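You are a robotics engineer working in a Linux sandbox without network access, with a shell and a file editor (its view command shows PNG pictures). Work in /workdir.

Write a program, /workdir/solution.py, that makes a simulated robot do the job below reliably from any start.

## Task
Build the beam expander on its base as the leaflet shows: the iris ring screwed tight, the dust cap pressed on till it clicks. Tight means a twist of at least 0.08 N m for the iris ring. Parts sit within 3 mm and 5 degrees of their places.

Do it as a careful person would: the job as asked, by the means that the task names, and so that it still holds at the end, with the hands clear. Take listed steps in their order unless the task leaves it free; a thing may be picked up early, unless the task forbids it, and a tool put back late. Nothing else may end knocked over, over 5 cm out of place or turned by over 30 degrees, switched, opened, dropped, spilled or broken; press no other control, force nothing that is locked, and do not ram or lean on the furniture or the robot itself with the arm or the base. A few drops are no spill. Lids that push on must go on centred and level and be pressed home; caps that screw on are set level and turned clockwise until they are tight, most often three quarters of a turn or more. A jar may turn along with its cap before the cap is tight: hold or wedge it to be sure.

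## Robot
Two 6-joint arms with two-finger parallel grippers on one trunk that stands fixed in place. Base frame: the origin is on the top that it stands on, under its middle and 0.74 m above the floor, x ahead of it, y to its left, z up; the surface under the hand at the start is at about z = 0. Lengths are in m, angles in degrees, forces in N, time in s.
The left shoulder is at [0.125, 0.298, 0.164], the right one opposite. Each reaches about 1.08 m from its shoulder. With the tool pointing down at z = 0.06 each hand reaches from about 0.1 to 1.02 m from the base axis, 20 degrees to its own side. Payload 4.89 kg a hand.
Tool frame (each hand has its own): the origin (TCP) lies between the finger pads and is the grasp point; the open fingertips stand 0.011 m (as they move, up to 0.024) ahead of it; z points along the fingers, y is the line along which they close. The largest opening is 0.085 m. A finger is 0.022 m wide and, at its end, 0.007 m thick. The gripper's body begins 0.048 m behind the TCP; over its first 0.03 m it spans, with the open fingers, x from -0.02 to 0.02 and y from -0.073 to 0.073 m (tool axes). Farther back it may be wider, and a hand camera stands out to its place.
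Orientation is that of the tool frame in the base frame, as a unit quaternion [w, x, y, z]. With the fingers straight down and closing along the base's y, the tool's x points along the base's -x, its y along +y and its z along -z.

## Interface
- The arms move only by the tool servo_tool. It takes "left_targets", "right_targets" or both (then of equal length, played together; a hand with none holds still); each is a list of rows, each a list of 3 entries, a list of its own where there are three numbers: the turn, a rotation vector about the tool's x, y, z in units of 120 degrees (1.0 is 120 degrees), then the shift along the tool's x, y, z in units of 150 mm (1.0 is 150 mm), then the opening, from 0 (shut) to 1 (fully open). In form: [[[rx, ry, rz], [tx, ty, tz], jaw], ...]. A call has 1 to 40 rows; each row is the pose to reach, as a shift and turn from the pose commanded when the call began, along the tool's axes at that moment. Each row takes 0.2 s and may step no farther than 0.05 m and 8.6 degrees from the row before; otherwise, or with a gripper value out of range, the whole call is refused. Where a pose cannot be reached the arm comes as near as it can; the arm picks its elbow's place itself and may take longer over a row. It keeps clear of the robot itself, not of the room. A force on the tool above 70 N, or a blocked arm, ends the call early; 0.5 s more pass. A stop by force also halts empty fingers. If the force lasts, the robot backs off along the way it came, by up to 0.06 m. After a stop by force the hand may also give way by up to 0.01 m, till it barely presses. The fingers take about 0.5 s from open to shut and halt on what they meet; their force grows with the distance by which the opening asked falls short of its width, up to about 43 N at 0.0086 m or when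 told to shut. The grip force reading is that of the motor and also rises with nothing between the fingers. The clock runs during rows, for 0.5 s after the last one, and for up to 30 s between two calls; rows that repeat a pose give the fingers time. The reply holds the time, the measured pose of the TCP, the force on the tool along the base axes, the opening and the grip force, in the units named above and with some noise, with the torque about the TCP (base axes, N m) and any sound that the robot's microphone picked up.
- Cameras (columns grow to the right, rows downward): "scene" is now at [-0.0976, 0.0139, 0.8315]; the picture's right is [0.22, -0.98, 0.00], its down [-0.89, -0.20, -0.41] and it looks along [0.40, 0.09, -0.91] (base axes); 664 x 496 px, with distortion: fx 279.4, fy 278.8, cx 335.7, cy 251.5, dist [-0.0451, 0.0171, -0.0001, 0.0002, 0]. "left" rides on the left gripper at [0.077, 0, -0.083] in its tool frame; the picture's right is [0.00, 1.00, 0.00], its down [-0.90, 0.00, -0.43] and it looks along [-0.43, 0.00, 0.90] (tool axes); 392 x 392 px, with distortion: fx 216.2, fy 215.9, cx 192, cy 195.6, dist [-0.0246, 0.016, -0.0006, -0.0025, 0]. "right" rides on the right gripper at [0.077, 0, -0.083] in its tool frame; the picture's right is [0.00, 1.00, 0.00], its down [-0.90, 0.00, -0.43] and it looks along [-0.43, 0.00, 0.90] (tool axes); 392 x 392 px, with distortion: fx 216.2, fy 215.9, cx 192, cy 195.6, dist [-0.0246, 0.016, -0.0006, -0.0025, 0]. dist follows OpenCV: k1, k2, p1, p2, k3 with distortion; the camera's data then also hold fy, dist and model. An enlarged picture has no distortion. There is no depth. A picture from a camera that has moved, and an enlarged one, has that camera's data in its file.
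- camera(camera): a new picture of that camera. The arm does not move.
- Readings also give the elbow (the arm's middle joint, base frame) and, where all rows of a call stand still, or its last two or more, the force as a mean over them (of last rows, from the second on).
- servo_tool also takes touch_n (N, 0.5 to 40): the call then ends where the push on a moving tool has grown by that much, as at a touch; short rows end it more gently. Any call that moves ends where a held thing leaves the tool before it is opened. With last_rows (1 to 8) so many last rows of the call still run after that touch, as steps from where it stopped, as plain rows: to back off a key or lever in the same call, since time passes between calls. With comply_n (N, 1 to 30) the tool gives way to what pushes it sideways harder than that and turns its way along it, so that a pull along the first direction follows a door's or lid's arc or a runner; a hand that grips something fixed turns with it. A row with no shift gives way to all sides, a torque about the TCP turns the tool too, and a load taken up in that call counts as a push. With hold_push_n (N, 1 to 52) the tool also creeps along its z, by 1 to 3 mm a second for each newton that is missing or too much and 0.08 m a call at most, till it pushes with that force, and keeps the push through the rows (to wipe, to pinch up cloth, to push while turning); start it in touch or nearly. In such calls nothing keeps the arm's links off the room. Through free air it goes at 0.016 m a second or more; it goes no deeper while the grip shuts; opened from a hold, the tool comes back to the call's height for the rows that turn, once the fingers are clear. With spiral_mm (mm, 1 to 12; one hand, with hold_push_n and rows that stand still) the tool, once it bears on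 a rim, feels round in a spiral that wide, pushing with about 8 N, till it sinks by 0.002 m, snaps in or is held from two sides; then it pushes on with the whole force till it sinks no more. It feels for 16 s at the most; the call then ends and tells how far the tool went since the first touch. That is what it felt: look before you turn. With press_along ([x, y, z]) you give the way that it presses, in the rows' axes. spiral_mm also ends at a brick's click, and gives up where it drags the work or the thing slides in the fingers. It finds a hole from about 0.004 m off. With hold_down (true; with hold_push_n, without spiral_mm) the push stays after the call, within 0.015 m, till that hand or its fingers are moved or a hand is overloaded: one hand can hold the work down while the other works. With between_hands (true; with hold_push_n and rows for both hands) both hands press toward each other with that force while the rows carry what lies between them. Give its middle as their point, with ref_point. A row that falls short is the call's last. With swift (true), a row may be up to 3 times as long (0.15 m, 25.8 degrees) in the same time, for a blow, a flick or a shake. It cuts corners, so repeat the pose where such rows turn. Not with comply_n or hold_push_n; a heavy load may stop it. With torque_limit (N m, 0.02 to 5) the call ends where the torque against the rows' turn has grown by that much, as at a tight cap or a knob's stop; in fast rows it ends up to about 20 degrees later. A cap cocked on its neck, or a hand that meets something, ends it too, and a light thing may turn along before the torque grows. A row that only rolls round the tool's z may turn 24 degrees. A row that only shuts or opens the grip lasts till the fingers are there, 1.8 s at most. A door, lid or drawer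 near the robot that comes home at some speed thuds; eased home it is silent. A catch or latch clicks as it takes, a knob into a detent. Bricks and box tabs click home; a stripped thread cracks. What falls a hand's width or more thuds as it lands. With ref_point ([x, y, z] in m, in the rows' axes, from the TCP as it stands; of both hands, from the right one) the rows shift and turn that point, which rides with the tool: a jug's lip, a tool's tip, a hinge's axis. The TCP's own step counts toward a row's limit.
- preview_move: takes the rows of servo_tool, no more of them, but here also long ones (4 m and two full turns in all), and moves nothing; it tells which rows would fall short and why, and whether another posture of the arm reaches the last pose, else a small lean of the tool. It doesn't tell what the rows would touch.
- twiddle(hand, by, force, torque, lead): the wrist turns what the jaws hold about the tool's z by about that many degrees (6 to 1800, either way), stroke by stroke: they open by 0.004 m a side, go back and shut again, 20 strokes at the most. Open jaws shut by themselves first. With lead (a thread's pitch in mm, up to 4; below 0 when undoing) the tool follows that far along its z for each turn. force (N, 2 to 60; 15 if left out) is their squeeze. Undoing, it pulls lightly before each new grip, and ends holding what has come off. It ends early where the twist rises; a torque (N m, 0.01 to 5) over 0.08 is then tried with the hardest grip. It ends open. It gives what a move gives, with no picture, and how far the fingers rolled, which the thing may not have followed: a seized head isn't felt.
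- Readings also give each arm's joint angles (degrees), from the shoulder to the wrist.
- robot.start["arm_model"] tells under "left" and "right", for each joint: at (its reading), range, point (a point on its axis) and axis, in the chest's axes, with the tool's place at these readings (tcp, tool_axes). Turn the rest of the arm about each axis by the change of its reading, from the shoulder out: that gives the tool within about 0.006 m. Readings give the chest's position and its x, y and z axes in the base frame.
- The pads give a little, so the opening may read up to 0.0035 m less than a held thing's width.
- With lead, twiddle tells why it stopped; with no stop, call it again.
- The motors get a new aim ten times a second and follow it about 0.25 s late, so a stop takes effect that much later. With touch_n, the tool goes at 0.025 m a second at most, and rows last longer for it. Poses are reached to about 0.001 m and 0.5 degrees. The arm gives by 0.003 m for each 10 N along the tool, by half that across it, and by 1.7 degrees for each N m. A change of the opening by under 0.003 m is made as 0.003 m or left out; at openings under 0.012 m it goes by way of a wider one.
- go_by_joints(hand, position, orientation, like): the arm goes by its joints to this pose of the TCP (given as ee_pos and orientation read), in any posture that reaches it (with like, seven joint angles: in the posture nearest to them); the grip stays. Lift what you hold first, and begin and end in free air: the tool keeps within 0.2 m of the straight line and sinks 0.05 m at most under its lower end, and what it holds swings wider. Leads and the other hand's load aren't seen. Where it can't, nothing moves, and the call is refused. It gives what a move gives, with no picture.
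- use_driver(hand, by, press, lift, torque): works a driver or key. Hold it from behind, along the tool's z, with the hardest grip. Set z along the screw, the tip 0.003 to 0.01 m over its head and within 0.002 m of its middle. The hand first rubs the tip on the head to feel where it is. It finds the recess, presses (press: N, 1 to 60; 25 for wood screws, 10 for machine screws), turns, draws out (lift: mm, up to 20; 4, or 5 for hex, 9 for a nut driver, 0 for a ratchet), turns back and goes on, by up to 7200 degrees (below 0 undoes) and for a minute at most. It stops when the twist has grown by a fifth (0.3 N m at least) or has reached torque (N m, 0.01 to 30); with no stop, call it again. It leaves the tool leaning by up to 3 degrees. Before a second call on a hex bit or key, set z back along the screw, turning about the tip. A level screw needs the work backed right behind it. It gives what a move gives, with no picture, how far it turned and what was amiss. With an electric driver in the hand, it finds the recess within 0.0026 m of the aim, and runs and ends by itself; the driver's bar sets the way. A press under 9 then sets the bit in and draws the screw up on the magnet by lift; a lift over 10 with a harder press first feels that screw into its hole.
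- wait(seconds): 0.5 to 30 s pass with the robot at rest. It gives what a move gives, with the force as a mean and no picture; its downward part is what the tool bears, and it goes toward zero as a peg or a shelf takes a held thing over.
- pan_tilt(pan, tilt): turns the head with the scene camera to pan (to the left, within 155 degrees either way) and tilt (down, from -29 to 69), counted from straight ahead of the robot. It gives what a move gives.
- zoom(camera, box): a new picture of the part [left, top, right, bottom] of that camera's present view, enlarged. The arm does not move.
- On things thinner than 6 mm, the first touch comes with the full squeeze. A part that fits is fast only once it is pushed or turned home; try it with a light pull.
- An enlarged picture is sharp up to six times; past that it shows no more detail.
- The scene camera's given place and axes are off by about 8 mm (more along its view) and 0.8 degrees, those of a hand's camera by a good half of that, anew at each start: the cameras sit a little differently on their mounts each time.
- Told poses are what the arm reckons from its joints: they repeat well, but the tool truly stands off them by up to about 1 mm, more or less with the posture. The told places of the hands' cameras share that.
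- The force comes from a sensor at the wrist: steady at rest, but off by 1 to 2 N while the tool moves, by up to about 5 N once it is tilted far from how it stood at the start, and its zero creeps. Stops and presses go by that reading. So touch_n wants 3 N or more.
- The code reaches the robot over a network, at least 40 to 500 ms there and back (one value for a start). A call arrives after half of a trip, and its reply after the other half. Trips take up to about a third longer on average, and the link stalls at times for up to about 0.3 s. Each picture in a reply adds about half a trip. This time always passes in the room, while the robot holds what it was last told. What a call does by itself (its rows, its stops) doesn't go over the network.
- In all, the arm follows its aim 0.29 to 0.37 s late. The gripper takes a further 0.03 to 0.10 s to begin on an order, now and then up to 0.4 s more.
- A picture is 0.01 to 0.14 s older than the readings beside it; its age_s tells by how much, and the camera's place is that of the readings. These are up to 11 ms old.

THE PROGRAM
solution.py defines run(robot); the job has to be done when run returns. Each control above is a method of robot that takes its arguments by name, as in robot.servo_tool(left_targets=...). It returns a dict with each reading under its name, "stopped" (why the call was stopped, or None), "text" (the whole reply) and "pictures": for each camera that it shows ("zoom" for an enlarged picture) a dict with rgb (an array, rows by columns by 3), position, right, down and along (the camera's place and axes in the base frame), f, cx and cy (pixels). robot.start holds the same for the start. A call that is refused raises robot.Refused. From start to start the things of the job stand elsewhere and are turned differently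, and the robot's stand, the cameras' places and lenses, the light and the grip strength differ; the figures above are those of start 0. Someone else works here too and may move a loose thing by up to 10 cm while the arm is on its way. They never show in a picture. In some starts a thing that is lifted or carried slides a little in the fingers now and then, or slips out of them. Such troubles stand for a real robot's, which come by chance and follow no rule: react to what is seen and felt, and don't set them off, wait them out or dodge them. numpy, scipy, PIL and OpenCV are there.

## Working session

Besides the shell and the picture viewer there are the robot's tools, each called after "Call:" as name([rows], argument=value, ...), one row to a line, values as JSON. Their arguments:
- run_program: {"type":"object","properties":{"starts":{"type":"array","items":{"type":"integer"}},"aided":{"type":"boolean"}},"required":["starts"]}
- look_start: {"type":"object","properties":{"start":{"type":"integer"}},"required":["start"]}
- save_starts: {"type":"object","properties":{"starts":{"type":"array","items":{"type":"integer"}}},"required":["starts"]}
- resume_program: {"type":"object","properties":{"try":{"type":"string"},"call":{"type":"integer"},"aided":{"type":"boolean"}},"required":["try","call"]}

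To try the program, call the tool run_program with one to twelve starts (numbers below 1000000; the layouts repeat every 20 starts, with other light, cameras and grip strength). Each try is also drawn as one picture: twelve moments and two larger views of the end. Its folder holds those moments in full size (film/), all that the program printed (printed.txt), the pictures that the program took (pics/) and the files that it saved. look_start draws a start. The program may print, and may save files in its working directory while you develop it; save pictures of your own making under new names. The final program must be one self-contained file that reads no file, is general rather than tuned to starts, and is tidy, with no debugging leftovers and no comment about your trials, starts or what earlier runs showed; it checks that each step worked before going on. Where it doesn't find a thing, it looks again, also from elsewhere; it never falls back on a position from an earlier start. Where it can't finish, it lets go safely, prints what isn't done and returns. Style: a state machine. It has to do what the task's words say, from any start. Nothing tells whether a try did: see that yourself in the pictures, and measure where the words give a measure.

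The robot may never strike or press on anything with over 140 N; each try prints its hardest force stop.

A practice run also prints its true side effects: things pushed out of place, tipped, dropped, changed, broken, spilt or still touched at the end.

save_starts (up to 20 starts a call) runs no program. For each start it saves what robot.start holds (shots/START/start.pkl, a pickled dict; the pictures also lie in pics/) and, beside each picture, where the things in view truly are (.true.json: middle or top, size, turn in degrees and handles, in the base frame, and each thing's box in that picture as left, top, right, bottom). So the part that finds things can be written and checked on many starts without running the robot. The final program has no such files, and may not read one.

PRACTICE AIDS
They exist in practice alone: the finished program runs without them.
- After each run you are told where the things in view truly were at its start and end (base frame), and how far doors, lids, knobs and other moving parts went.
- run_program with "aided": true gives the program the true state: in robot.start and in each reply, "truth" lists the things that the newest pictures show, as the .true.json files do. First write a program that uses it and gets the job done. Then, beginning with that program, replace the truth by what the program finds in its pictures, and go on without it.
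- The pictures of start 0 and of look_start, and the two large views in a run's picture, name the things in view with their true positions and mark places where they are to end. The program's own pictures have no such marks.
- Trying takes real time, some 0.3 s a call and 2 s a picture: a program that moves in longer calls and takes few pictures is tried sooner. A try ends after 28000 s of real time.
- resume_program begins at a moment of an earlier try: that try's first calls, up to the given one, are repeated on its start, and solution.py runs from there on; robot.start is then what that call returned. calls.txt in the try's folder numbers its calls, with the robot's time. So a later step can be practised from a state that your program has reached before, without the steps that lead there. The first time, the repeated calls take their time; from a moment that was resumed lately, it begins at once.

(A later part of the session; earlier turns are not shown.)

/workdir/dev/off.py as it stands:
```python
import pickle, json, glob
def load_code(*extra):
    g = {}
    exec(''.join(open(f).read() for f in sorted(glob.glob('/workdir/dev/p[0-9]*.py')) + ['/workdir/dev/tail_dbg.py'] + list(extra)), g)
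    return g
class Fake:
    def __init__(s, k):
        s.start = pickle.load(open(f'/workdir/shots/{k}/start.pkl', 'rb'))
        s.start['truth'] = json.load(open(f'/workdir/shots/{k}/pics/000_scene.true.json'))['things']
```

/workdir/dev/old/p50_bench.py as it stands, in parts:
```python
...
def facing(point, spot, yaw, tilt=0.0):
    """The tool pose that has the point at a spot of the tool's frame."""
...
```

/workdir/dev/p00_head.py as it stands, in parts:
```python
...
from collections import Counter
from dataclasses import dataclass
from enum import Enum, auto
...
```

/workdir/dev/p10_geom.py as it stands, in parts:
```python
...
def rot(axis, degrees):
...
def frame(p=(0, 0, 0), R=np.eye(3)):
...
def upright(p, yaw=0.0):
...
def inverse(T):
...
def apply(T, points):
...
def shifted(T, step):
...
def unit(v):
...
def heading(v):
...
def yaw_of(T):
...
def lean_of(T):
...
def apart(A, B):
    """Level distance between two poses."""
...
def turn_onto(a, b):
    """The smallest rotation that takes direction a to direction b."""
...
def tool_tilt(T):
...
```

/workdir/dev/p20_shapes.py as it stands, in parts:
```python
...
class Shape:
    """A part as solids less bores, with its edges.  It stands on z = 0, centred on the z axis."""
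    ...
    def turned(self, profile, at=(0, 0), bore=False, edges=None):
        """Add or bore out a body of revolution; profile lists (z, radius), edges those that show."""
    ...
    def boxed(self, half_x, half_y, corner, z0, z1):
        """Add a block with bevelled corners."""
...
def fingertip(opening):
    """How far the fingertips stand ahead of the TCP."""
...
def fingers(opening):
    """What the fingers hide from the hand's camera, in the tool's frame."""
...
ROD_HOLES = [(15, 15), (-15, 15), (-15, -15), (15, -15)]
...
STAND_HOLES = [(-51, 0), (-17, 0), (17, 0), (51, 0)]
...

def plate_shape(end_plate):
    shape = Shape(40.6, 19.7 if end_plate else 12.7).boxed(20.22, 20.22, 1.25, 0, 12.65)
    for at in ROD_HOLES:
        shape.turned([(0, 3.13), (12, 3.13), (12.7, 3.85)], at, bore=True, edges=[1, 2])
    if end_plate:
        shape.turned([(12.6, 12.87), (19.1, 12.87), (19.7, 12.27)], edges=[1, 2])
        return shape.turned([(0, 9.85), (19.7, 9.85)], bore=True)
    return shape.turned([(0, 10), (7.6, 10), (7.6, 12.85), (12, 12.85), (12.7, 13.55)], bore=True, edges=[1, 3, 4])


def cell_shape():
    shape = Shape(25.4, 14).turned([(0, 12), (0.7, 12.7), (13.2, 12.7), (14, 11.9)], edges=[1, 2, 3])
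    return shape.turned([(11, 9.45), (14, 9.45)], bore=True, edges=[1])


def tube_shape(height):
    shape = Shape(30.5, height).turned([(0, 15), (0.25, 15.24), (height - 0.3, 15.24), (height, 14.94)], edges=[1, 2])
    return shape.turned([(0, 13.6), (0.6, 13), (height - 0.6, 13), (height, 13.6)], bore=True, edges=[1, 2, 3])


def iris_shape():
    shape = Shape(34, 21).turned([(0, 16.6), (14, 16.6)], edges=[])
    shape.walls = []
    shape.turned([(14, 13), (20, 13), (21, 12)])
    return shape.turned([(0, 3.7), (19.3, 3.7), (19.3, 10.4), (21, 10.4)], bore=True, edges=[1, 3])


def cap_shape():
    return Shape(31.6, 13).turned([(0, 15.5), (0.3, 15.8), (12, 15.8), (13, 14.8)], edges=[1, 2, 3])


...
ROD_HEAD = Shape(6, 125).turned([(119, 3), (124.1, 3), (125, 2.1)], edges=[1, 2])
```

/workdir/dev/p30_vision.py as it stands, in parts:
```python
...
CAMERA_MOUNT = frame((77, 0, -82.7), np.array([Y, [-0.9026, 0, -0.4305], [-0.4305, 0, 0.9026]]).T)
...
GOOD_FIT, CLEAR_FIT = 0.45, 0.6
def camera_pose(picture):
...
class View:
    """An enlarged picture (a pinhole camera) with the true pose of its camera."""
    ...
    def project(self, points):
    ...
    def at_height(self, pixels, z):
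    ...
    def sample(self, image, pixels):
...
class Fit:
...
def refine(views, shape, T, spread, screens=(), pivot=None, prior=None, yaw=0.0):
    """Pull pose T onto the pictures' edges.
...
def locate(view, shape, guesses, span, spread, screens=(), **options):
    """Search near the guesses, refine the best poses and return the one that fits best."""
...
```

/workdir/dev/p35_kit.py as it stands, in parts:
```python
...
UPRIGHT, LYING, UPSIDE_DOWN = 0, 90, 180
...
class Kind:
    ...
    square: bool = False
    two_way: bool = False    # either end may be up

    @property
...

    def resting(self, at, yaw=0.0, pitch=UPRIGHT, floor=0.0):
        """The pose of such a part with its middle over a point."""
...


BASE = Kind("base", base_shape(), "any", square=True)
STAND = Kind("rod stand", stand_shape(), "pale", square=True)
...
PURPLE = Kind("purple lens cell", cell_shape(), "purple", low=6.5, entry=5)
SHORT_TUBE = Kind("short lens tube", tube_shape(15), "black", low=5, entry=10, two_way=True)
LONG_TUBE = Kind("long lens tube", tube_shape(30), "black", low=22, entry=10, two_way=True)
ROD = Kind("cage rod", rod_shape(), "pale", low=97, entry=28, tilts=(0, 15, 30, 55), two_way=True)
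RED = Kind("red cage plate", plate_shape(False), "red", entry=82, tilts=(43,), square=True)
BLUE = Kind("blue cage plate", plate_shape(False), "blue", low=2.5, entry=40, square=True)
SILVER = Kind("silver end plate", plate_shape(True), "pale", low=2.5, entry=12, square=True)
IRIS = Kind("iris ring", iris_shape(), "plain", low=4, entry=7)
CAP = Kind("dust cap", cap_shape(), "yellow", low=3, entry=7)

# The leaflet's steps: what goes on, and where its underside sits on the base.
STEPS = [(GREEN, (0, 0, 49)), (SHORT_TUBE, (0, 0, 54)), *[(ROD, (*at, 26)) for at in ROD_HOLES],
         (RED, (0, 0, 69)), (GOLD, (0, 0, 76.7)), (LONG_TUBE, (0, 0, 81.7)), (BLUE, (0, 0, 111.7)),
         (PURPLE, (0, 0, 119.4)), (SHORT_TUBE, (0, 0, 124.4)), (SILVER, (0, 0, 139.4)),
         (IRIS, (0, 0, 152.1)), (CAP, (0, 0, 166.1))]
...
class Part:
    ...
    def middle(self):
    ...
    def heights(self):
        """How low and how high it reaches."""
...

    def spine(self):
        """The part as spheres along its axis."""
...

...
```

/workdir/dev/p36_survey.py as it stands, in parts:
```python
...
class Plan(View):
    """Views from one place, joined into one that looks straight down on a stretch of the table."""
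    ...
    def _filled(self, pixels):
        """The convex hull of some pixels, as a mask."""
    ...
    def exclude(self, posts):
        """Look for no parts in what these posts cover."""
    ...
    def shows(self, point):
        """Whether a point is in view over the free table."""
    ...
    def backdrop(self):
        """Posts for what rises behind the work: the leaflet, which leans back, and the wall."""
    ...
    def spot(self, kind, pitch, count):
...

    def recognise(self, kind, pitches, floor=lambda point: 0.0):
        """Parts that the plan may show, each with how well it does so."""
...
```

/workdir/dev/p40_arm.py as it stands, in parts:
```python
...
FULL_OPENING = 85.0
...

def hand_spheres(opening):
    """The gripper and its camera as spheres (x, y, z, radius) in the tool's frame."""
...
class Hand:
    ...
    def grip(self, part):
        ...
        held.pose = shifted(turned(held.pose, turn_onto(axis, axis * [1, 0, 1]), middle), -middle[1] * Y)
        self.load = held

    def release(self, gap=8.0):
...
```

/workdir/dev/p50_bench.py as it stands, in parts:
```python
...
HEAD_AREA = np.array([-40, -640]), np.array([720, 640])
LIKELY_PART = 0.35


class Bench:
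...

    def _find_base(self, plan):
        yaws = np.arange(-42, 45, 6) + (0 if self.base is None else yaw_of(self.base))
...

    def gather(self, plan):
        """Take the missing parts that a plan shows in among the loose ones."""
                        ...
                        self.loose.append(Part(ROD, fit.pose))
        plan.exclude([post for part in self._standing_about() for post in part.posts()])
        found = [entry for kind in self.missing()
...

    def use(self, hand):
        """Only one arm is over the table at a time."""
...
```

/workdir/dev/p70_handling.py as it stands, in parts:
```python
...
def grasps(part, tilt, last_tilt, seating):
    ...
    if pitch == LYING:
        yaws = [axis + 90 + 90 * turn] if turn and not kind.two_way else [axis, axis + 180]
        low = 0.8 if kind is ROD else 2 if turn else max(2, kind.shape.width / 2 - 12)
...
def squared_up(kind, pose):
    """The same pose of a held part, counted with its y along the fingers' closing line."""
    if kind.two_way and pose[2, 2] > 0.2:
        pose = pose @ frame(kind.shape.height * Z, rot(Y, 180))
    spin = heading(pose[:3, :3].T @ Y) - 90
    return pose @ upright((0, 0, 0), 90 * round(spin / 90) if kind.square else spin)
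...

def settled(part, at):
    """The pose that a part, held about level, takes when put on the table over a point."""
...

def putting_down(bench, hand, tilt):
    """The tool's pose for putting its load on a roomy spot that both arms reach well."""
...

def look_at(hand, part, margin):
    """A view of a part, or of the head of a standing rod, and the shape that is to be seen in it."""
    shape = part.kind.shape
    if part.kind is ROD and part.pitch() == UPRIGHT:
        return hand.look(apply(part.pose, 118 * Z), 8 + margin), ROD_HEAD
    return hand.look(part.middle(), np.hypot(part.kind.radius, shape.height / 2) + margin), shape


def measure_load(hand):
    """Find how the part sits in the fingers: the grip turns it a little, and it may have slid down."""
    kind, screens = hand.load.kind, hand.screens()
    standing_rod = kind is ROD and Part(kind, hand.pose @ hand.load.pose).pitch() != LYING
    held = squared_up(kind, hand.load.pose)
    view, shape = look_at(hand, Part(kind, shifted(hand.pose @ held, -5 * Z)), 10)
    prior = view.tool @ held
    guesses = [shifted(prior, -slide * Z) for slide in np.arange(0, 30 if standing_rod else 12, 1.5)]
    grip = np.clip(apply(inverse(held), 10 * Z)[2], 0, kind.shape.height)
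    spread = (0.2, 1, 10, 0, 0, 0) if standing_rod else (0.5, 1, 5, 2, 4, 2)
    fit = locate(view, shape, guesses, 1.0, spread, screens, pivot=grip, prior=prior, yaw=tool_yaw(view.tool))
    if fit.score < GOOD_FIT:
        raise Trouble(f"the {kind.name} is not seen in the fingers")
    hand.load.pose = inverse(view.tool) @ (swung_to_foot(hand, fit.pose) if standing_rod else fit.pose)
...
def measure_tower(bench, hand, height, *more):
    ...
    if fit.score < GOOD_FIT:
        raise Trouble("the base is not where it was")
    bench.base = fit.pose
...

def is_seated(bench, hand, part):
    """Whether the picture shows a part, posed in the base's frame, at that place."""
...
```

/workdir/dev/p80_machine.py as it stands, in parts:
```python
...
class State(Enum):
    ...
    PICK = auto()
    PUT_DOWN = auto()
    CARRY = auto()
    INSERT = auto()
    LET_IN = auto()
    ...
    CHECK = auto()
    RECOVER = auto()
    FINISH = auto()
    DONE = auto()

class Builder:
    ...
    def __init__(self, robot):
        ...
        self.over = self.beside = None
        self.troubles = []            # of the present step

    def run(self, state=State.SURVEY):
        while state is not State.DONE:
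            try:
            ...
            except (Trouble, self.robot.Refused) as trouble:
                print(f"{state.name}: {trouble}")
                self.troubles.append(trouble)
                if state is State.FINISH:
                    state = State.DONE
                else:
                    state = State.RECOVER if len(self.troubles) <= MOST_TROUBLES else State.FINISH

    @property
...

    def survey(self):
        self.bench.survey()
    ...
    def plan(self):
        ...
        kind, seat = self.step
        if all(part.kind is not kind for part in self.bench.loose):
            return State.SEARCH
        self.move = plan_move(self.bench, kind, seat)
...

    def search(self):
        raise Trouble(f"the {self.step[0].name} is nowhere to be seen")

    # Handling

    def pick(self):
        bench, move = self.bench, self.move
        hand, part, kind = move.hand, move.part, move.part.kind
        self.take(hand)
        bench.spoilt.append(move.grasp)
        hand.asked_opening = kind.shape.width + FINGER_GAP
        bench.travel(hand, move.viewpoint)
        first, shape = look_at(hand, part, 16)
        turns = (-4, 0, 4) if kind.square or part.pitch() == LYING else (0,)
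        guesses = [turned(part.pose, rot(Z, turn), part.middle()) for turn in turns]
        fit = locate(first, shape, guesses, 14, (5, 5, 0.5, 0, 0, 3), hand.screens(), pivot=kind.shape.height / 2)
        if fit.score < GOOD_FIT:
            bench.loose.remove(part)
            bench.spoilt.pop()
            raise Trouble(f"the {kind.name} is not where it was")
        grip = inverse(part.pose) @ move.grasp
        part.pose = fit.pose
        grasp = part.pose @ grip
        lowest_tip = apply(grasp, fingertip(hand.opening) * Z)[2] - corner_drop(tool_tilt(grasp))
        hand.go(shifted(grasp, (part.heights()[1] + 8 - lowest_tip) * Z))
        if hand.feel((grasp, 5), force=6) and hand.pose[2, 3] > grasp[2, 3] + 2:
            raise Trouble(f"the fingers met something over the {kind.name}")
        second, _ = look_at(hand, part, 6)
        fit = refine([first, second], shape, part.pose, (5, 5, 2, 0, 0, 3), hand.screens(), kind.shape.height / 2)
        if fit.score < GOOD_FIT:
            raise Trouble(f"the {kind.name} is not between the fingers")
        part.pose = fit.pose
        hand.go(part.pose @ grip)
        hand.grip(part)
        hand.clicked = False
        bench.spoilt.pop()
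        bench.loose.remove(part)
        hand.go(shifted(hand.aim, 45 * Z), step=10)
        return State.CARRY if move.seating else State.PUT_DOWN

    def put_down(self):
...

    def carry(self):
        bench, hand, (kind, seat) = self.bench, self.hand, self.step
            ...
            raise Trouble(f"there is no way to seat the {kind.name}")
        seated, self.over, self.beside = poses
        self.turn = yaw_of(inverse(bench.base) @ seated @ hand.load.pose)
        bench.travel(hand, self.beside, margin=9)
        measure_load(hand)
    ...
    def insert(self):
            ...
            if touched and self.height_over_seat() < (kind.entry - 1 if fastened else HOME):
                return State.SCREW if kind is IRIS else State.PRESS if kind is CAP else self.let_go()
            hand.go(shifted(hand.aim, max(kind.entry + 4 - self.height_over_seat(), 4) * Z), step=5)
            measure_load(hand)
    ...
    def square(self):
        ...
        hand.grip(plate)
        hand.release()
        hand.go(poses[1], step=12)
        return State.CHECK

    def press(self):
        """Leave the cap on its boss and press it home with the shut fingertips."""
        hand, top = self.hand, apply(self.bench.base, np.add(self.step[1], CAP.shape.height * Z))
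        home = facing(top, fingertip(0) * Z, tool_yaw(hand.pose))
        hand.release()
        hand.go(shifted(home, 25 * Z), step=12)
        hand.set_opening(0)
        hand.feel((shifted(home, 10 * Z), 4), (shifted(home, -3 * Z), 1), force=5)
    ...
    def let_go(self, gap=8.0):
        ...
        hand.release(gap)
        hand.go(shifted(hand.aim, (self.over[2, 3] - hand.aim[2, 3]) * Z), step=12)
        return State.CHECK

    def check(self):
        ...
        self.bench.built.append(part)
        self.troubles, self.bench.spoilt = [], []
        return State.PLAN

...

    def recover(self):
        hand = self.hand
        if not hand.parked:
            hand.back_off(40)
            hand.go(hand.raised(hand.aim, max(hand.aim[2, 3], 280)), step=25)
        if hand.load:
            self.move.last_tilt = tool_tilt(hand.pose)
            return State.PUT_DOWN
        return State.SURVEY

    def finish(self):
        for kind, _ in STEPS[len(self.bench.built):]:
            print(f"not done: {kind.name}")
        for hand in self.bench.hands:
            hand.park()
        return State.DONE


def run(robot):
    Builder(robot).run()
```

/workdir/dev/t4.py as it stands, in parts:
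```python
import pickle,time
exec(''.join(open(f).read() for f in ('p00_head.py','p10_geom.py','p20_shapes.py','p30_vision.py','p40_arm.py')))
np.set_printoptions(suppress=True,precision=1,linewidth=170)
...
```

```bash
cd /workdir/dev && cat > s7.py <<'E'
from off import *
import time,sys,os
globals().update(load_code())
def last_plan(run,err=(0,0,0),k=-1):
    fs=sorted(glob.glob(f'/workdir/runs/{run}/pics/*.png')); sc=[i for i,f in enumerate(fs) if f.endswith('scene.png') and i+1<len(fs) and fs[i+1].endswith('zoom.png')]
    tiles=[]
    for f in fs[sc[k]+1:]:
        if not f.endswith('zoom.png'): break
        j=json.load(open(f[:-4]+'.json')); j['rgb']=cv2.imread(f)[...,::-1].copy()
        if j['position'][2]>.8: tiles.append(j)
    return Plan([View(t,shifted(camera_pose(t),np.array(err))) for t in tiles],*HEAD_AREA)
if __name__=='__main__':
    plan=last_plan('024_start18')
    u,v=plan.project(np.array([235,-128,3.])).astype(int)
    crop=lambda im: cv2.resize(im[v-130:v+130,u-130:u+130].astype(np.uint8),None,fx=2,fy=2)
    cv2.imwrite('/workdir/pics/lying.png',np.hstack([crop(plan.rgb)[...,::-1]]+[crop(np.dstack([plan.masks[c]*255]*3)) for c in ('pale','black')]))
    print([ (Part(ROD,T).middle(),heading(T[:3,2])) for T in plan.spot(ROD,LYING,6)])
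    print([(round(w,2),p.middle()) for w,p in plan.recognise(ROD,[LYING])])
E
python3 s7.py
```

```text
[(array([ 244.13, -126.21,    3.  ]), np.float64(57.0)), (array([-28.89,  13.29,   3.  ]), np.float64(177.0)), (array([ 96.66, 427.79,   3.  ]), np.float64(36.0)), (array([ 216.23, -168.06,    3.  ]), np.float64(57.0)), (array([ 568.96, -128.2 ,    3.  ]), np.float64(171.0)), (array([ 467.32, -606.48,    3.  ]), np.float64(0.0))]
[(np.float64(0.11), array([ 464.89, -606.41,    3.  ])), (np.float64(0.06), array([ 240.27, -125.49,    3.  ])), (np.float64(0.02), array([ 219.44, -157.13,    3.  ])), (np.float64(0.0), array([ 570.4 , -136.65,    3.  ])), (np.float64(0.0), array([ 89.68, 442.49,   3.  ])), (np.float64(0.0), array([-19.49,   4.07,   3.  ]))]
```

View /workdir/pics/lying.png

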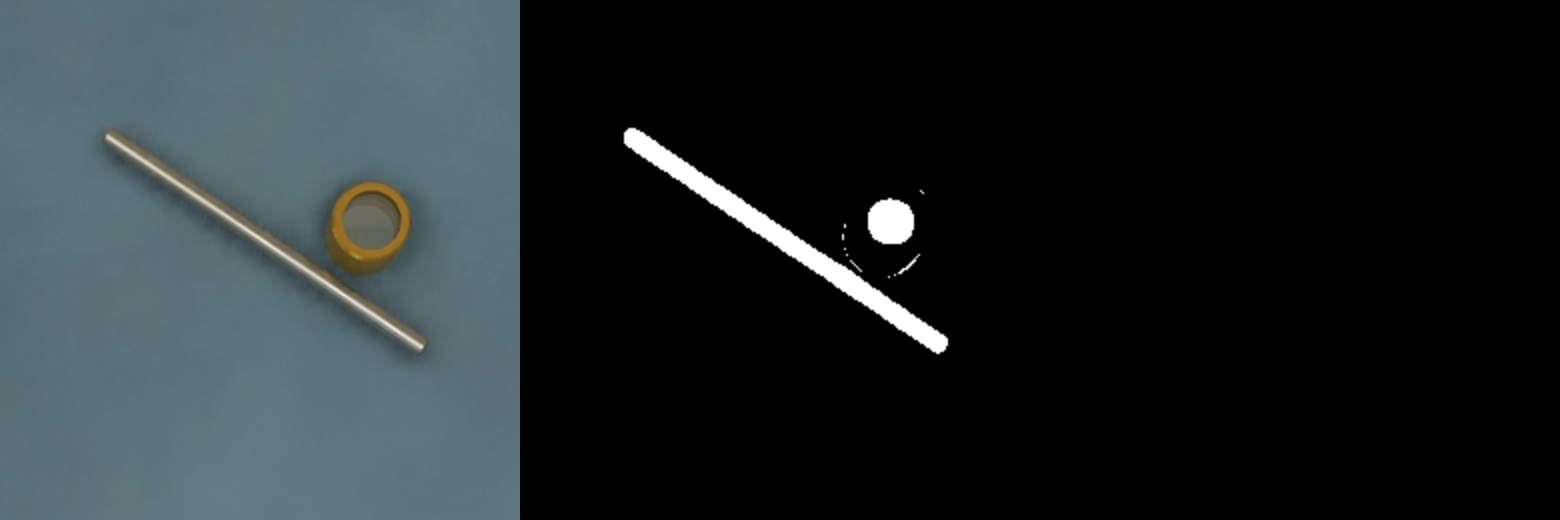

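```bash
cd /workdir/dev && cat > u1.py <<'E'
from off import *
globals().update(load_code())
def V(l): return View(dict(rgb=l['rgb'],f=l['f'],cx=l['centre'][0],cy=l['centre'][1]),l['camera'],l['tool'])
def ortho(v,T,z,half=24,k=10):
    g=np.stack(np.meshgrid(*[np.arange(-half,half,1/k)]*2),-1); P=apply(T,np.dstack([g,np.full(g.shape[:2],z)]))
    im=v.sample(v.lifted,v.project(P)).astype(np.uint8).copy()
    for r in range(0,half,1): cv2.line(im,(half*k+r*k,half*k-(8 if r%5==0 else 3)),(half*k+r*k,half*k+3),(255,255,0),1); cv2.line(im,(half*k-r*k,half*k-(8 if r%5==0 else 3)),(half*k-r*k,half*k+3),(255,255,0),1)
    for r in range(10,22,1): cv2.line(im,(half*k+r*k,(half+15)*k-(8 if r%5==0 else 3)),(half*k+r*k,(half+15)*k+3),(255,255,0),1)
    return im
L=pickle.load(open('/workdir/runs/030_start18/log.pkl','rb')); M=pickle.load(open('/workdir/runs/031_start18/log.pkl','rb'))
ims=[]
v=V(L[18]); f=locate(v,RED.shape,[RED.resting((374,-74),y,180) for y in range(0,90,5)],5,(3,3,1,1,1,4)); print(f.score); ims.append(ortho(v,f.pose,0))
v=V(L[15]); ims.append(ortho(v,L[15]['fits']['RED'][1],0))
T=M[43]['fits']['IRIS'][1]; print(T)
for z in (0,7,14,18): ims.append(ortho(V(M[44]),T,z))
cv2.imwrite('/workdir/pics/under.jpg',np.vstack([np.hstack(ims[:3]),np.hstack(ims[3:])])[...,::-1])
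E
python3 u1.py
```

```text
0.9920786721467665
[[  -0.      0.65   -0.76  456.5 ]
 [  -0.      0.76    0.65 -248.59]
 [   1.      0.     -0.     16.58]
 [   0.      0.      0.      1.  ]]
```

View /workdir/pics/under.jpg

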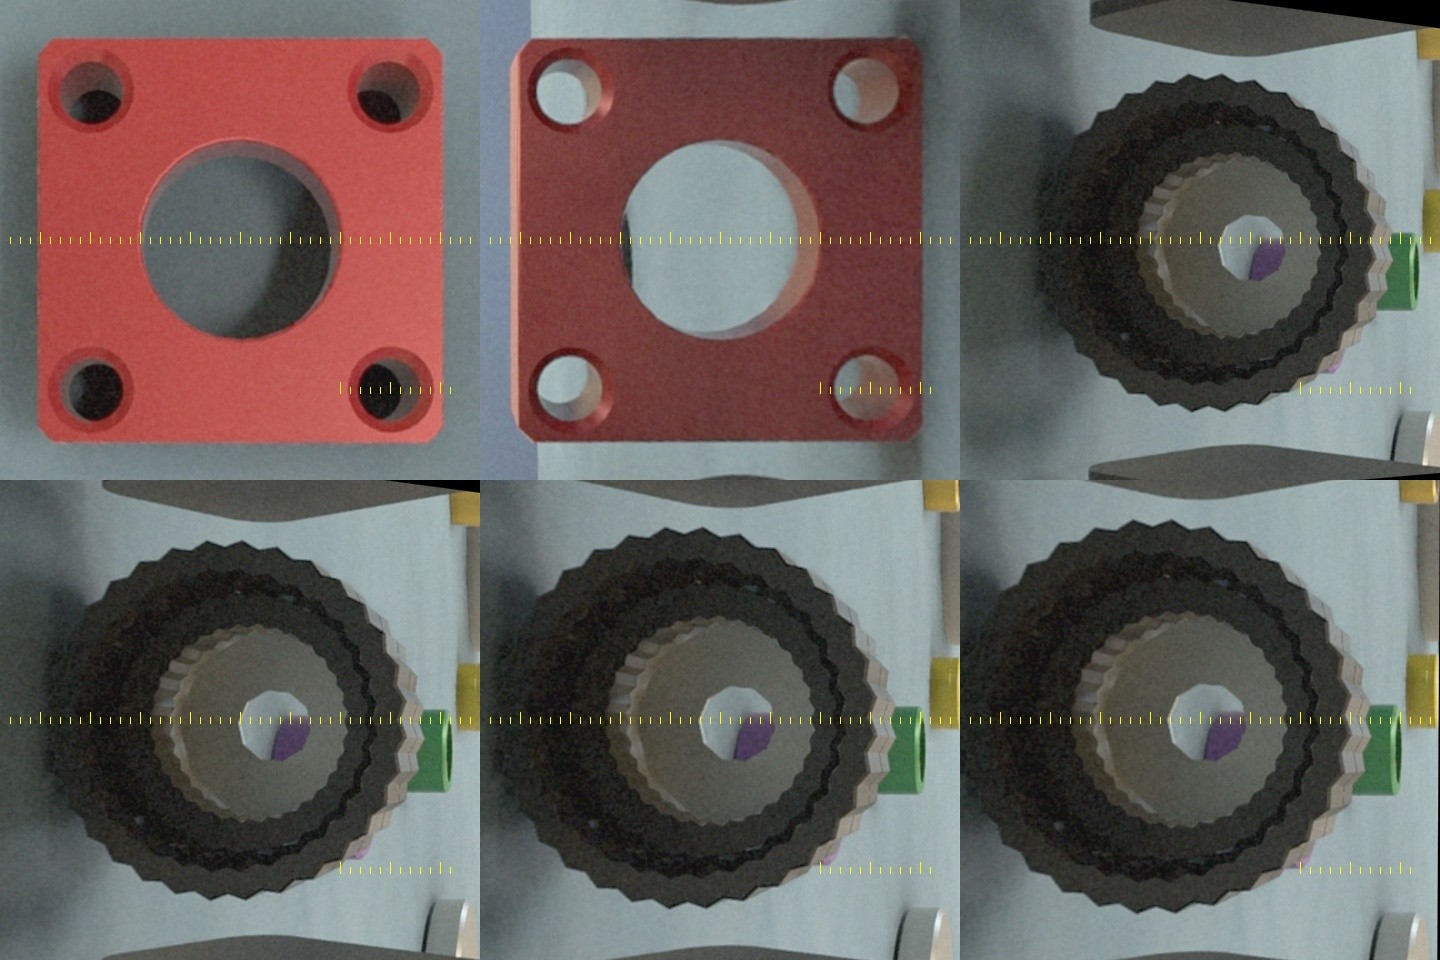

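```bash
cd /workdir/dev && python3 - <<'E'
def sub(f,old,new):
    s=open(f).read(); assert old in s,(f,old); open(f,'w').write(s.replace(old,new,1))
def cut(f,a,b,new):
    s=open(f).read(); i=s.index(a); j=s.index(b,i) if b else len(s); open(f,'w').write(s[:i]+new+s[j:])
# shapes
f='p20_shapes.py'
cut(f,"def plate_shape","def tube_shape",'''def plate_shape(end_plate):
    shape = Shape(40.6, 19.7 if end_plate else 12.7).boxed(20.22, 20.22, 1.25, 0, 12.65)
    for at in ROD_HOLES:
        shape.turned([(0, 4.3), (1.2, 3.13), (12, 3.13), (12.7, 3.85)], at, bore=True)
    if end_plate:
        shape.turned([(12.6, 12.87), (19.1, 12.87), (19.7, 12.27)], edges=[1, 2])
        return shape.turned([(0, 9.85), (19.7, 9.85)], bore=True)
    return shape.turned([(0, 10), (7.6, 10), (7.6, 12.85), (12, 12.85), (12.7, 13.55)], bore=True, edges=[0, 1, 3, 4])


def cell_shape():
    shape = Shape(25.4, 14).turned([(0, 11.9), (0.8, 12.7), (13.2, 12.7), (14, 11.9)])
    return shape.turned([(0, 9.45), (3, 9.45)], bore=True, edges=[0]).turned([(11, 9.45), (14, 9.45)], bore=True, edges=[1])


''')
cut(f,"def tube_shape","def cap_shape",'''def tube_shape(height):
    shape = Shape(30.5, height).turned([(0, 15), (0.25, 15.24), (height - 0.3, 15.24), (height, 14.94)], edges=[1, 2])
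    return shape.turned([(0, 13.6), (0.6, 13), (height - 0.6, 13), (height, 13.6)], bore=True, edges=[1, 2, 3])


def iris_shape():
    shape = Shape(34, 21).turned([(0, 16.6), (14, 16.6)]).turned([(14, 13), (20, 13), (21, 12)])
    return shape.turned([(0, 13.5), (9, 13.5), (9, 10.3), (18.5, 10.3), (18.5, 3.7), (19.3, 3.7), (19.3, 10.4), (21, 10.4)],
                        bore=True, edges=[2, 3, 5, 7])


''')
sub(f,"    return Shape(31.6, 13).turned([(0, 15.5), (0.3, 15.8), (12, 15.8), (13, 14.8)], edges=[1, 2, 3])\n",
"    shape = Shape(31.6, 13).turned([(0, 15.5), (0.3, 15.8), (12, 15.8), (13, 14.8)], edges=[1, 2, 3])\n    return shape.turned([(0, 14), (1, 13.2), (11, 13.2)], bore=True)\n")
f='p35_kit.py'
for c in ('6','9.5','6.5'): sub(f,f"low={c}, entry=5)",f"low={c}, entry=5, two_way=True)")
sub(f,'''    def resting(self''','''    def reversed(self, pose):
        """The pose of such a part in the same place, end for end."""
        return pose @ frame(self.shape.height * Z, rot(Y, 180))

    def resting(self''')
sub(f,'''    def spine(self):''','''    def is_standing_rod(self):
        return self.kind is ROD and self.pitch() != LYING

    def spine(self):''')
# survey
f='p36_survey.py'
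cut(f,"    def recognise",None,'''    def _along_mask(self, rod):
        """A lying rod's pose from its mask: its highlight would mislead the edges."""
        near = cv2.dilate(self._filled(self.project(apply(rod, ROD.shape.hull))).astype(np.uint8), np.ones((15, 15)))
        points = self.at_height(np.argwhere(self.masks[ROD.colour] & (near > 0))[:, ::-1], rod[2, 3])
        if len(points) < 10:
            return Fit(rod)
        middle = points.mean(0)
        along = np.linalg.svd(points - middle, full_matrices=False)[2][0]
        return Fit(ROD.resting(middle, heading(along), LYING, rod[2, 3] - ROD.radius), 1.0)

    def _fitted(self, kind, T):
        part = Part(kind, T)
        if kind is ROD:
            return self._along_mask(T)
        turns = range(0, 90, 6) if kind is BASE else (-5, 0, 5) if kind.square or part.pitch() == LYING else (0,)
        poses = [T, kind.reversed(T)] if kind in ONE_WAY else [T]
        fits = [locate(self, kind.shape, [turned(pose, rot(Z, turn), part.middle()) for turn in turns], 8,
                       (4, 4, 0, 0, 0, 5), pivot=kind.shape.height / 2) for pose in poses]
        return max(fits, key=lambda fit: fit.score + 0.1 * fit.pose[2, 2])

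    def recognise(self, kind, pitches, floor=lambda point: 0.0):
        """Parts that the plan may show, each with how well it does so."""
        found = []
        for pitch in pitches:
            for T in self.spot(kind, pitch, 6):
                middle = Part(kind, T).middle()
                T = shifted(T, (middle - self.camera[:3, 3]) * floor(middle) / (middle[2] - self.camera[2, 3]))
                fit = self._fitted(kind, T)
                part = Part(kind, fit.pose)
                found.append((fit.score * self.overlap(part) ** 2, part))
        return sorted(found, key=lambda entry: -entry[0])
''')
sub('p35_kit.py',"\n# The leaflet's steps","ONE_WAY = (RED, BLUE, SILVER, IRIS, CAP)        # of the others, either end may be up\n\n# The leaflet's steps")
s=open('p35_kit.py').read().replace(", two_way=True","").replace("    two_way: bool = False    # either end may be up\n",""); open('p35_kit.py','w').write(s)
f='p70_handling.py'
sub(f,"if turn and not kind.two_way else","if turn and kind in ONE_WAY else")
sub(f,'''    if kind.two_way and pose[2, 2] > 0.2:
        pose = pose @ frame(kind.shape.height * Z, rot(Y, 180))
''','''    if kind not in ONE_WAY and pose[2, 2] > 0.2:
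        pose = kind.reversed(pose)
''')
# bench
f='p50_bench.py'
cut(f,"    def survey(self)","    def _find_base",'''    def hand_plan(self, hand, point):
        """The table round a point, as a hand's camera sees it from above."""
        view = hand.look(point, 1.2 * SEARCH_RANGE)
        plan = Plan([view], point[:2] - SEARCH_RANGE, point[:2] + SEARCH_RANGE)
        plan.exclude(self.backdrop)
        return plan

    def survey(self):
        """Find the leaflet, the base, the rod stand and the loose parts with the head camera."""
        for hand in self.hands:
            hand.park()
        plan = self.head_plan()
        self.backdrop = plan.backdrop()
        plan.exclude(self.backdrop)
        self._find_base(plan)
        hidden, self.loose = [part for part in self.loose if not plan.shows(part.middle())], []
        self.gather(plan)
        self.loose += [part for part in hidden if self.missing()[part.kind] and self._vacant(part)]

''')
cut(f,"    def gather(self, plan)","        plan.exclude([post for part",'''    def _find_rods(self, plan):
        """Find the rod stand and the rods that stand in it."""
        worth, stand = max(plan.recognise(STAND, [UPRIGHT]), key=lambda entry: entry[0], default=(0, None))
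        if worth > LIKELY_PART:
            self.stand, self.loose = stand, [part for part in self.loose if not part.is_standing_rod()]
        for at in STAND_HOLES * bool(self.stand):
            rod = Part(ROD, self.stand.pose @ upright((*at, 4)))
            screens = [(STAND.shape, self.stand.pose), (self.tower(), self.base)]
            if self.missing()[ROD] and self._vacant(rod):
                if refine([plan], ROD.shape, rod.pose, (2, 2, 0, 2, 2, 0), screens, pivot=10).score > GOOD_FIT:
                    self.loose.append(rod)

    def gather(self, plan):
        """Take the missing parts that a plan shows in among the loose ones."""
        plan.exclude([(*self.base[:2, 3], 29, self.tower().height)])
        if self.missing()[ROD]:
            self._find_rods(plan)
''')
sub(f,"LIKELY_PART = 0.35\n","SEARCH_RANGE = 135\nLIKELY_PART = 0.35\n")
sub(f,'''    def use(self, hand):''','''    def best_hand(self, options, opening=FULL_OPENING):
        """The hand that does best at one of these tool poses, and the pose; or None twice."""
        rated = [(*self.best(hand, [[T] for T in options], opening), hand) for hand in self.hands]
        _, poses, hand = max(rated, key=lambda entry: entry[0] - 4 * entry[2].parked)
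        return (hand, poses[0]) if poses else (None, None)

    def use(self, hand):''')
f='p70_handling.py'
cut(f,"def settled","def putting_down",'''def settled(part, at, floor=0.0):
    """The pose that a part, held about level, takes when put down over a point."""
    axis = part.pose[:3, 2]
    level = unit(axis * ([1, 1, 0] if part.pitch() == LYING else [0, 0, 1]))
    flat = Part(part.kind, turned(part.pose, turn_onto(axis, level), part.middle()))
    return shifted(flat.pose, np.r_[at - flat.middle()[:2], floor - flat.heights()[0]])


''')
cut(f,"def look_at","def measure_load",'''def look_at(hand, part, margin):
    """A view of a part, or of the head of a standing rod, and the shape that is to be seen in it."""
    shape = part.kind.shape
    if part.is_standing_rod():
        return hand.look(apply(part.pose, 118 * Z), 8 + margin), ROD_HEAD
    return hand.look(part.middle(), np.hypot(part.kind.radius, shape.height / 2) + margin), shape


def find_close_up(hand, part):
    """Fit a part near where it is thought to be.  One that has fallen may lie the other way round."""
    (view, shape), kind = look_at(hand, part, 16), part.kind
    turns = (-4, 0, 4) if kind.square or part.pitch() == LYING else (0,)
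    fits = [locate(view, shape, [turned(pose, rot(Z, turn), part.middle()) for turn in turns], 14,
                   (5, 5, 0.5, 0, 0, 3), hand.screens(), pivot=kind.shape.height / 2)
            for pose in [part.pose, kind.reversed(part.pose)][:1 + (kind in ONE_WAY)]]
    return fits[-1] if fits[-1].score > fits[0].score + 0.08 else fits[0]


''')
sub(f,"    standing_rod = kind is ROD and Part(kind, hand.pose @ hand.load.pose).pitch() != LYING\n","    standing_rod = Part(kind, hand.pose @ hand.load.pose).is_standing_rod()\n")
sub(f,"np.arange(0, 30 if standing_rod else 12, 1.5)","np.arange(-3, 30 if standing_rod else 12, 1.5)")
cut(f,"def is_seated",None,'''def tower_views(bench):
    """Tool poses from which the camera looks down into the tower."""
    top = apply(bench.base, max(bench.tower().height, 151) * Z)
    return [facing(top, spot, yaw_of(bench.base) + turn, tilt)
            for spot, tilt in (((48, 0, 45), 0), ((10, 0, 70), 25)) for turn in range(0, 360, 45)]


def search_views(point):
    """Tool poses from which the camera sees the table round a point, clear of the fingers."""
    spot = apply(CAMERA_MOUNT, (0, -90, 320))
    return [facing(point, spot, yaw, tilt) for tilt in (40, 20) for yaw in range(0, 360, 30)]


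def is_seated(bench, hand, part):
    """Whether the picture shows a part, posed in the base's frame, at that place."""
    if part.kind is ROD:
        view, shape = look_at(hand, Part(ROD, bench.base @ part.pose), 8)
    else:
        view, shape = measure_tower(bench, hand, part.heights()[1] - 5, part), part.kind.shape
    seat = bench.base @ part.pose
    spread = (1, 1, 3, 0, 0, 0) if part.kind is ROD else (1, 1, 3, 4, 4, 2)
    fit = refine([view], shape, seat, spread, [*hand.screens(), (bench.tower(), bench.base)])
    top = part.kind.shape.height * Z
    return (fit.score > GOOD_FIT and lean_of(fit.pose) < 4
            and np.linalg.norm(apply(fit.pose, top) - apply(seat, top)) < 2)
''')
# machine
f='p80_machine.py'
sub(f,"    PUT_DOWN = auto()\n","    PUT_DOWN = auto()\n    PUT_BACK = auto()\n")
sub(f,"    RECOVER = auto()\n","    RECOVER = auto()\n    INSPECT = auto()\n")
sub(f,"        self.troubles = []            # of the present step\n","        self.troubles = []            # of the present step\n        self.last_seen = np.zeros(3)  # where a search begins\n        self.lifted = False           # whether the present step's part has been taken up\n")
sub(f,"        if all(part.kind is not kind for part in self.bench.loose):\n","        if self.bench.missing()[kind]:\n")
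cut(f,"    def search(self)","    def carry(self)",'''    def search(self):
        """Look the table over with the hands' cameras, beginning where the part was last seen."""
        bench, kind = self.bench, self.step[0]
        grid = [np.array([x, y, 0.0]) for x in (130, 330, 530) for y in range(-500, 501, 200)]
        grid.sort(key=lambda point: np.linalg.norm(point - self.last_seen))
        for point in [self.last_seen * [1, 1, 0]] + grid:
            hand, pose = bench.best_hand(search_views(point))
            if hand:
                self.take(hand)
                hand.asked_opening = FULL_OPENING
                bench.spoilt.append(pose)
                bench.travel(hand, pose)
                bench.gather(bench.hand_plan(hand, point))
            if not bench.missing()[kind]:
                return State.PLAN
        raise Trouble(f"the {kind.name} is nowhere to be seen")

    # Handling

    def pick(self):
        bench, move = self.bench, self.move
        hand, part, kind = move.hand, move.part, move.part.kind
        self.take(hand)
        self.last_seen = part.middle()
        bench.spoilt.append(move.grasp)
        hand.asked_opening = kind.shape.width + FINGER_GAP
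        bench.travel(hand, move.viewpoint)
        grip, fit = inverse(part.pose) @ move.grasp, find_close_up(hand, part)
        if fit.score < GOOD_FIT:
            return self.lose(part)
        same_way_round, part.pose = fit.pose[:3, 2] @ part.pose[:3, 2] > 0, fit.pose
        if not same_way_round:
            self.note(f"the {kind.name} lies the other way round")
            return State.PLAN
        grasp = part.pose @ grip
        lowest_tip = apply(grasp, fingertip(hand.opening) * Z)[2] - corner_drop(tool_tilt(grasp))
        above = shifted(grasp, (part.heights()[1] + 8 - lowest_tip) * Z)
        hand.go(above)
        if hand.feel((grasp, 5), force=6) and hand.pose[2, 3] > grasp[2, 3] + 2:
            raise Trouble(f"the fingers met something over the {kind.name}")
        view, shape = look_at(hand, part, 6)
        fit = locate(view, shape, [part.pose], 2, (5, 5, 0.5, 0, 0, 3), hand.screens(), pivot=kind.shape.height / 2)
        if fit.score < GOOD_FIT:
            hand.go(above)
            return self.lose(part)
        part.pose = fit.pose
        move.grasp = part.pose @ grip
        hand.go(move.grasp)
        hand.grip(part)
        bench.spoilt.pop()
        bench.loose.remove(part)
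        self.lifted = True
        hand.go(shifted(hand.aim, 45 * Z), step=10)
        return State.CARRY if move.seating else State.PUT_DOWN

    def lose(self, part):
        self.bench.loose.remove(part)
        self.note(f"the {part.kind.name} is not where it was")
        return State.SEARCH

    def put_down(self):
        poses = putting_down(self.bench, self.hand, self.move.last_tilt)
        if not poses:
            raise Trouble("there is no place to put the part down")
        self.set_down(poses[0], 0.0)
        return State.PLAN

    def put_back(self):
        self.set_down(self.move.grasp, self.move.part.heights()[0])
        return State.SURVEY

    def set_down(self, pose, floor):
        bench, hand = self.bench, self.hand
        at = Part(hand.load.kind, pose @ hand.load.pose).middle()[:2]
        bench.travel(hand, shifted(pose, 45 * Z))
        with suppress(Unseen):
            measure_load(hand)
        part = Part(hand.load.kind, settled(Part(hand.load.kind, hand.pose @ hand.load.pose), at, floor))
        down = part.pose @ inverse(hand.load.pose)
        hand.go(shifted(down, 30 * Z))
        if not hand.feel((shifted(down, 5 * Z), 4), (shifted(down, -5 * Z), 1), force=4):
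            raise Trouble("the part did not meet the table")
        hand.release(FINGER_GAP)
        bench.loose.append(part)
        self.lifted = False
        hand.go(shifted(hand.aim, 60 * Z), step=15)

''')
sub(f,'''                print(f"{state.name}: {trouble}")
                self.troubles.append(trouble)
                if state is State.FINISH:
                    state = State.DONE
                else:
                    state = State.RECOVER if len(self.troubles) <= MOST_TROUBLES else State.FINISH
''','''                self.note(trouble)
                state = State.DONE if state is State.FINISH else State.RECOVER
            if len(self.troubles) > MOST_TROUBLES and state is not State.DONE:
                state = State.FINISH

    def note(self, trouble):
        print(trouble)
        self.troubles.append(trouble)
''')
sub(f,"        seated, self.over, self.beside = poses\n","        seated, self.over, self.beside = poses\n        bench.spoilt.append(seated)\n")
sub(f,"                return State.SCREW if kind is IRIS else State.PRESS if kind is CAP else self.let_go()\n","                return State.SCREW if kind is IRIS else self.let_go()\n")
sub(f,'''        """Leave the cap on its boss and press it home with the shut fingertips."""
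''','''        """Press the cap home with the shut fingertips."""
''')
sub(f,"        hand.release()\n        hand.go(shifted(home, 25 * Z), step=12)\n","        hand.go(shifted(home, 25 * Z), step=12)\n")
sub(f,'''        hand.go(shifted(hand.aim, (self.over[2, 3] - hand.aim[2, 3]) * Z), step=12)
        return State.CHECK
''','''        hand.go(shifted(hand.aim, (self.over[2, 3] - hand.aim[2, 3]) * Z), step=12)
        return State.PRESS if self.step[0] is CAP else State.CHECK
''')
sub(f,"        self.troubles, self.bench.spoilt = [], []\n","        self.troubles, self.bench.spoilt, self.lifted = [], [], False\n")
cut(f,"    def recover(self)","def run(robot)",'''    def recover(self):
        hand = self.hand
        self.last_seen = hand.pose[:3, 3]
        if not hand.parked:
            hand.back_off(20)
            hand.go(hand.raised(hand.aim, max(hand.aim[2, 3], 280)), step=15)
        if hand.load:
            return State.PUT_BACK
        near_tower = self.lifted and apart(hand.pose, self.bench.base) < 80
        return State.INSPECT if near_tower else State.SURVEY

    def inspect(self):
        """A part that has left the fingers over the tower may be in its place after all."""
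        bench, (kind, seat) = self.bench, self.step
        hand, self.beside = bench.best_hand(tower_views(bench))
        self.lifted = False
        if hand:
            self.take(hand)
            hand.asked_opening = 60
            bench.travel(hand, self.beside)
            if is_seated(bench, hand, Part(kind, upright(seat))):
                return State.CHECK
        return State.SURVEY

    def finish(self):
        for kind, _ in STEPS[len(self.bench.built):]:
            print(f"not done: {kind.name}")
        if self.hand.load:
            self.recover()
            self.put_back()
        for hand in self.bench.hands:
            hand.park()
        return State.DONE


''')
sub('p00_head.py',"from dataclasses","from contextlib import suppress\nfrom dataclasses")
sub('p40_arm.py','''def hand_spheres''','''class Unseen(Trouble):
    """A picture does not show what it should."""


def hand_spheres''')
sub('p40_arm.py',"        self.load = held\n","        self.load, self.clicked = held, False\n")
sub('p70_handling.py','raise Trouble(f"the {kind.name} is not seen in the fingers")','raise Unseen(f"the {kind.name} is not seen in the fingers")')
sub('p70_handling.py','raise Trouble("the base is not where it was")','raise Unseen("the base is not where it was")')
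E
python3 s7.py; ./mk.sh; grep -n "two_way" p*.py; python3 s5.py 20 26 2>&1 | tail -32
```

```text
[(array([ 244.13, -126.21,    3.  ]), np.float64(57.0)), (array([-28.89,  13.29,   3.  ]), np.float64(177.0)), (array([ 96.66, 427.79,   3.  ]), np.float64(36.0)), (array([ 216.23, -168.06,    3.  ]), np.float64(57.0)), (array([ 568.96, -128.2 ,    3.  ]), np.float64(171.0)), (array([ 467.32, -606.48,    3.  ]), np.float64(0.0))]
[(np.float64(0.82), array([ 242.25, -129.14,    3.  ])), (np.float64(0.48), array([ 230.91, -146.1 ,    3.  ])), (np.float64(0.18), array([ 469.44, -608.9 ,    3.  ])), (np.float64(0.17), array([-4.9 , 13.42,  3.  ])), (np.float64(0.14), array([ 93.45, 424.84,   3.  ])), (np.float64(0.12), array([ 568.71, -126.78,    3.  ]))]
20 140 foot [476. -80.  16.  64.] [734.67 376.    16.   270.  ] 1.196803092956543
 base [0.77, 0.21, 0.09, 0.08, 0.06, 0.04] [-2.36 -0.15] 0.35860218635795604
 stand [0.79, 0.15, 0.11, 0.08, 0.03, 0.01] [ 1.95 -0.16]
 rods [0.83, 0.77, 0.84, 0.83]
   green lens cell ['green1/0:0.72']
   short lens tube ['short1/0:0.70', 'short1/0:0.64', 'iris3/0:0.40', 'long8/0:0.32']
   cage rod []
   red cage plate ['red1/0:0.77']
   gold waveplate cell ['gold1/0:0.74']
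   long lens tube ['long1/0:0.59', 'iris3/0:0.41', 'short3/0:0.37', 'long2/90:0.32', 'short8/0:0.29']
   blue cage plate ['blue1/0:0.84']
   purple lens cell ['purple1/0:0.61']
   silver end plate ['silver3/0:0.50']
   iris ring ['iris1/0:0.79', 'iris3/90:0.29', 'short2/0:0.27', 'silver8/90:0.26']
   dust cap ['dust1/0:0.75']
12.284956693649292
26 147 foot [ 481.33 -296.     16.     64.  ] [766.67 184.    16.   270.  ] 1.2154250144958496
 base [0.72, 0.18, 0.1, 0.07, 0.06, 0.06] [ -7.74 -13.85] -0.009112432269432702
 stand [0.82, 0.11, 0.09, 0.06, 0.06, 0.02] [-1.9  -1.19]
 rods [0.81, 0.84, 0.86, 0.86]
   green lens cell ['green2/0:0.71']
   short lens tube ['short1/0:0.65', 'short2/0:0.60', 'long8/0:0.34', 'long8/0:0.34']
   cage rod ['?-11,39/90:0.27']
   red cage plate ['red1/0:0.83']
   gold waveplate cell ['gold3/0:0.75']
   long lens tube ['long3/0:0.58', 'long3/0:0.58', 'short2/0:0.48', 'long4/90:0.37', 'short2/0:0.30']
   blue cage plate ['blue1/0:0.85']
   purple lens cell ['purple2/0:0.65']
   silver end plate ['silver4/0:0.54']
   iris ring ['iris2/0:0.82', 'short3/0:0.36', 'short3/0:0.30', 'iris8/90:0.26', 'silver3/0:0.25']
   dust cap ['dust1/0:0.72']
12.319162845611572
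```

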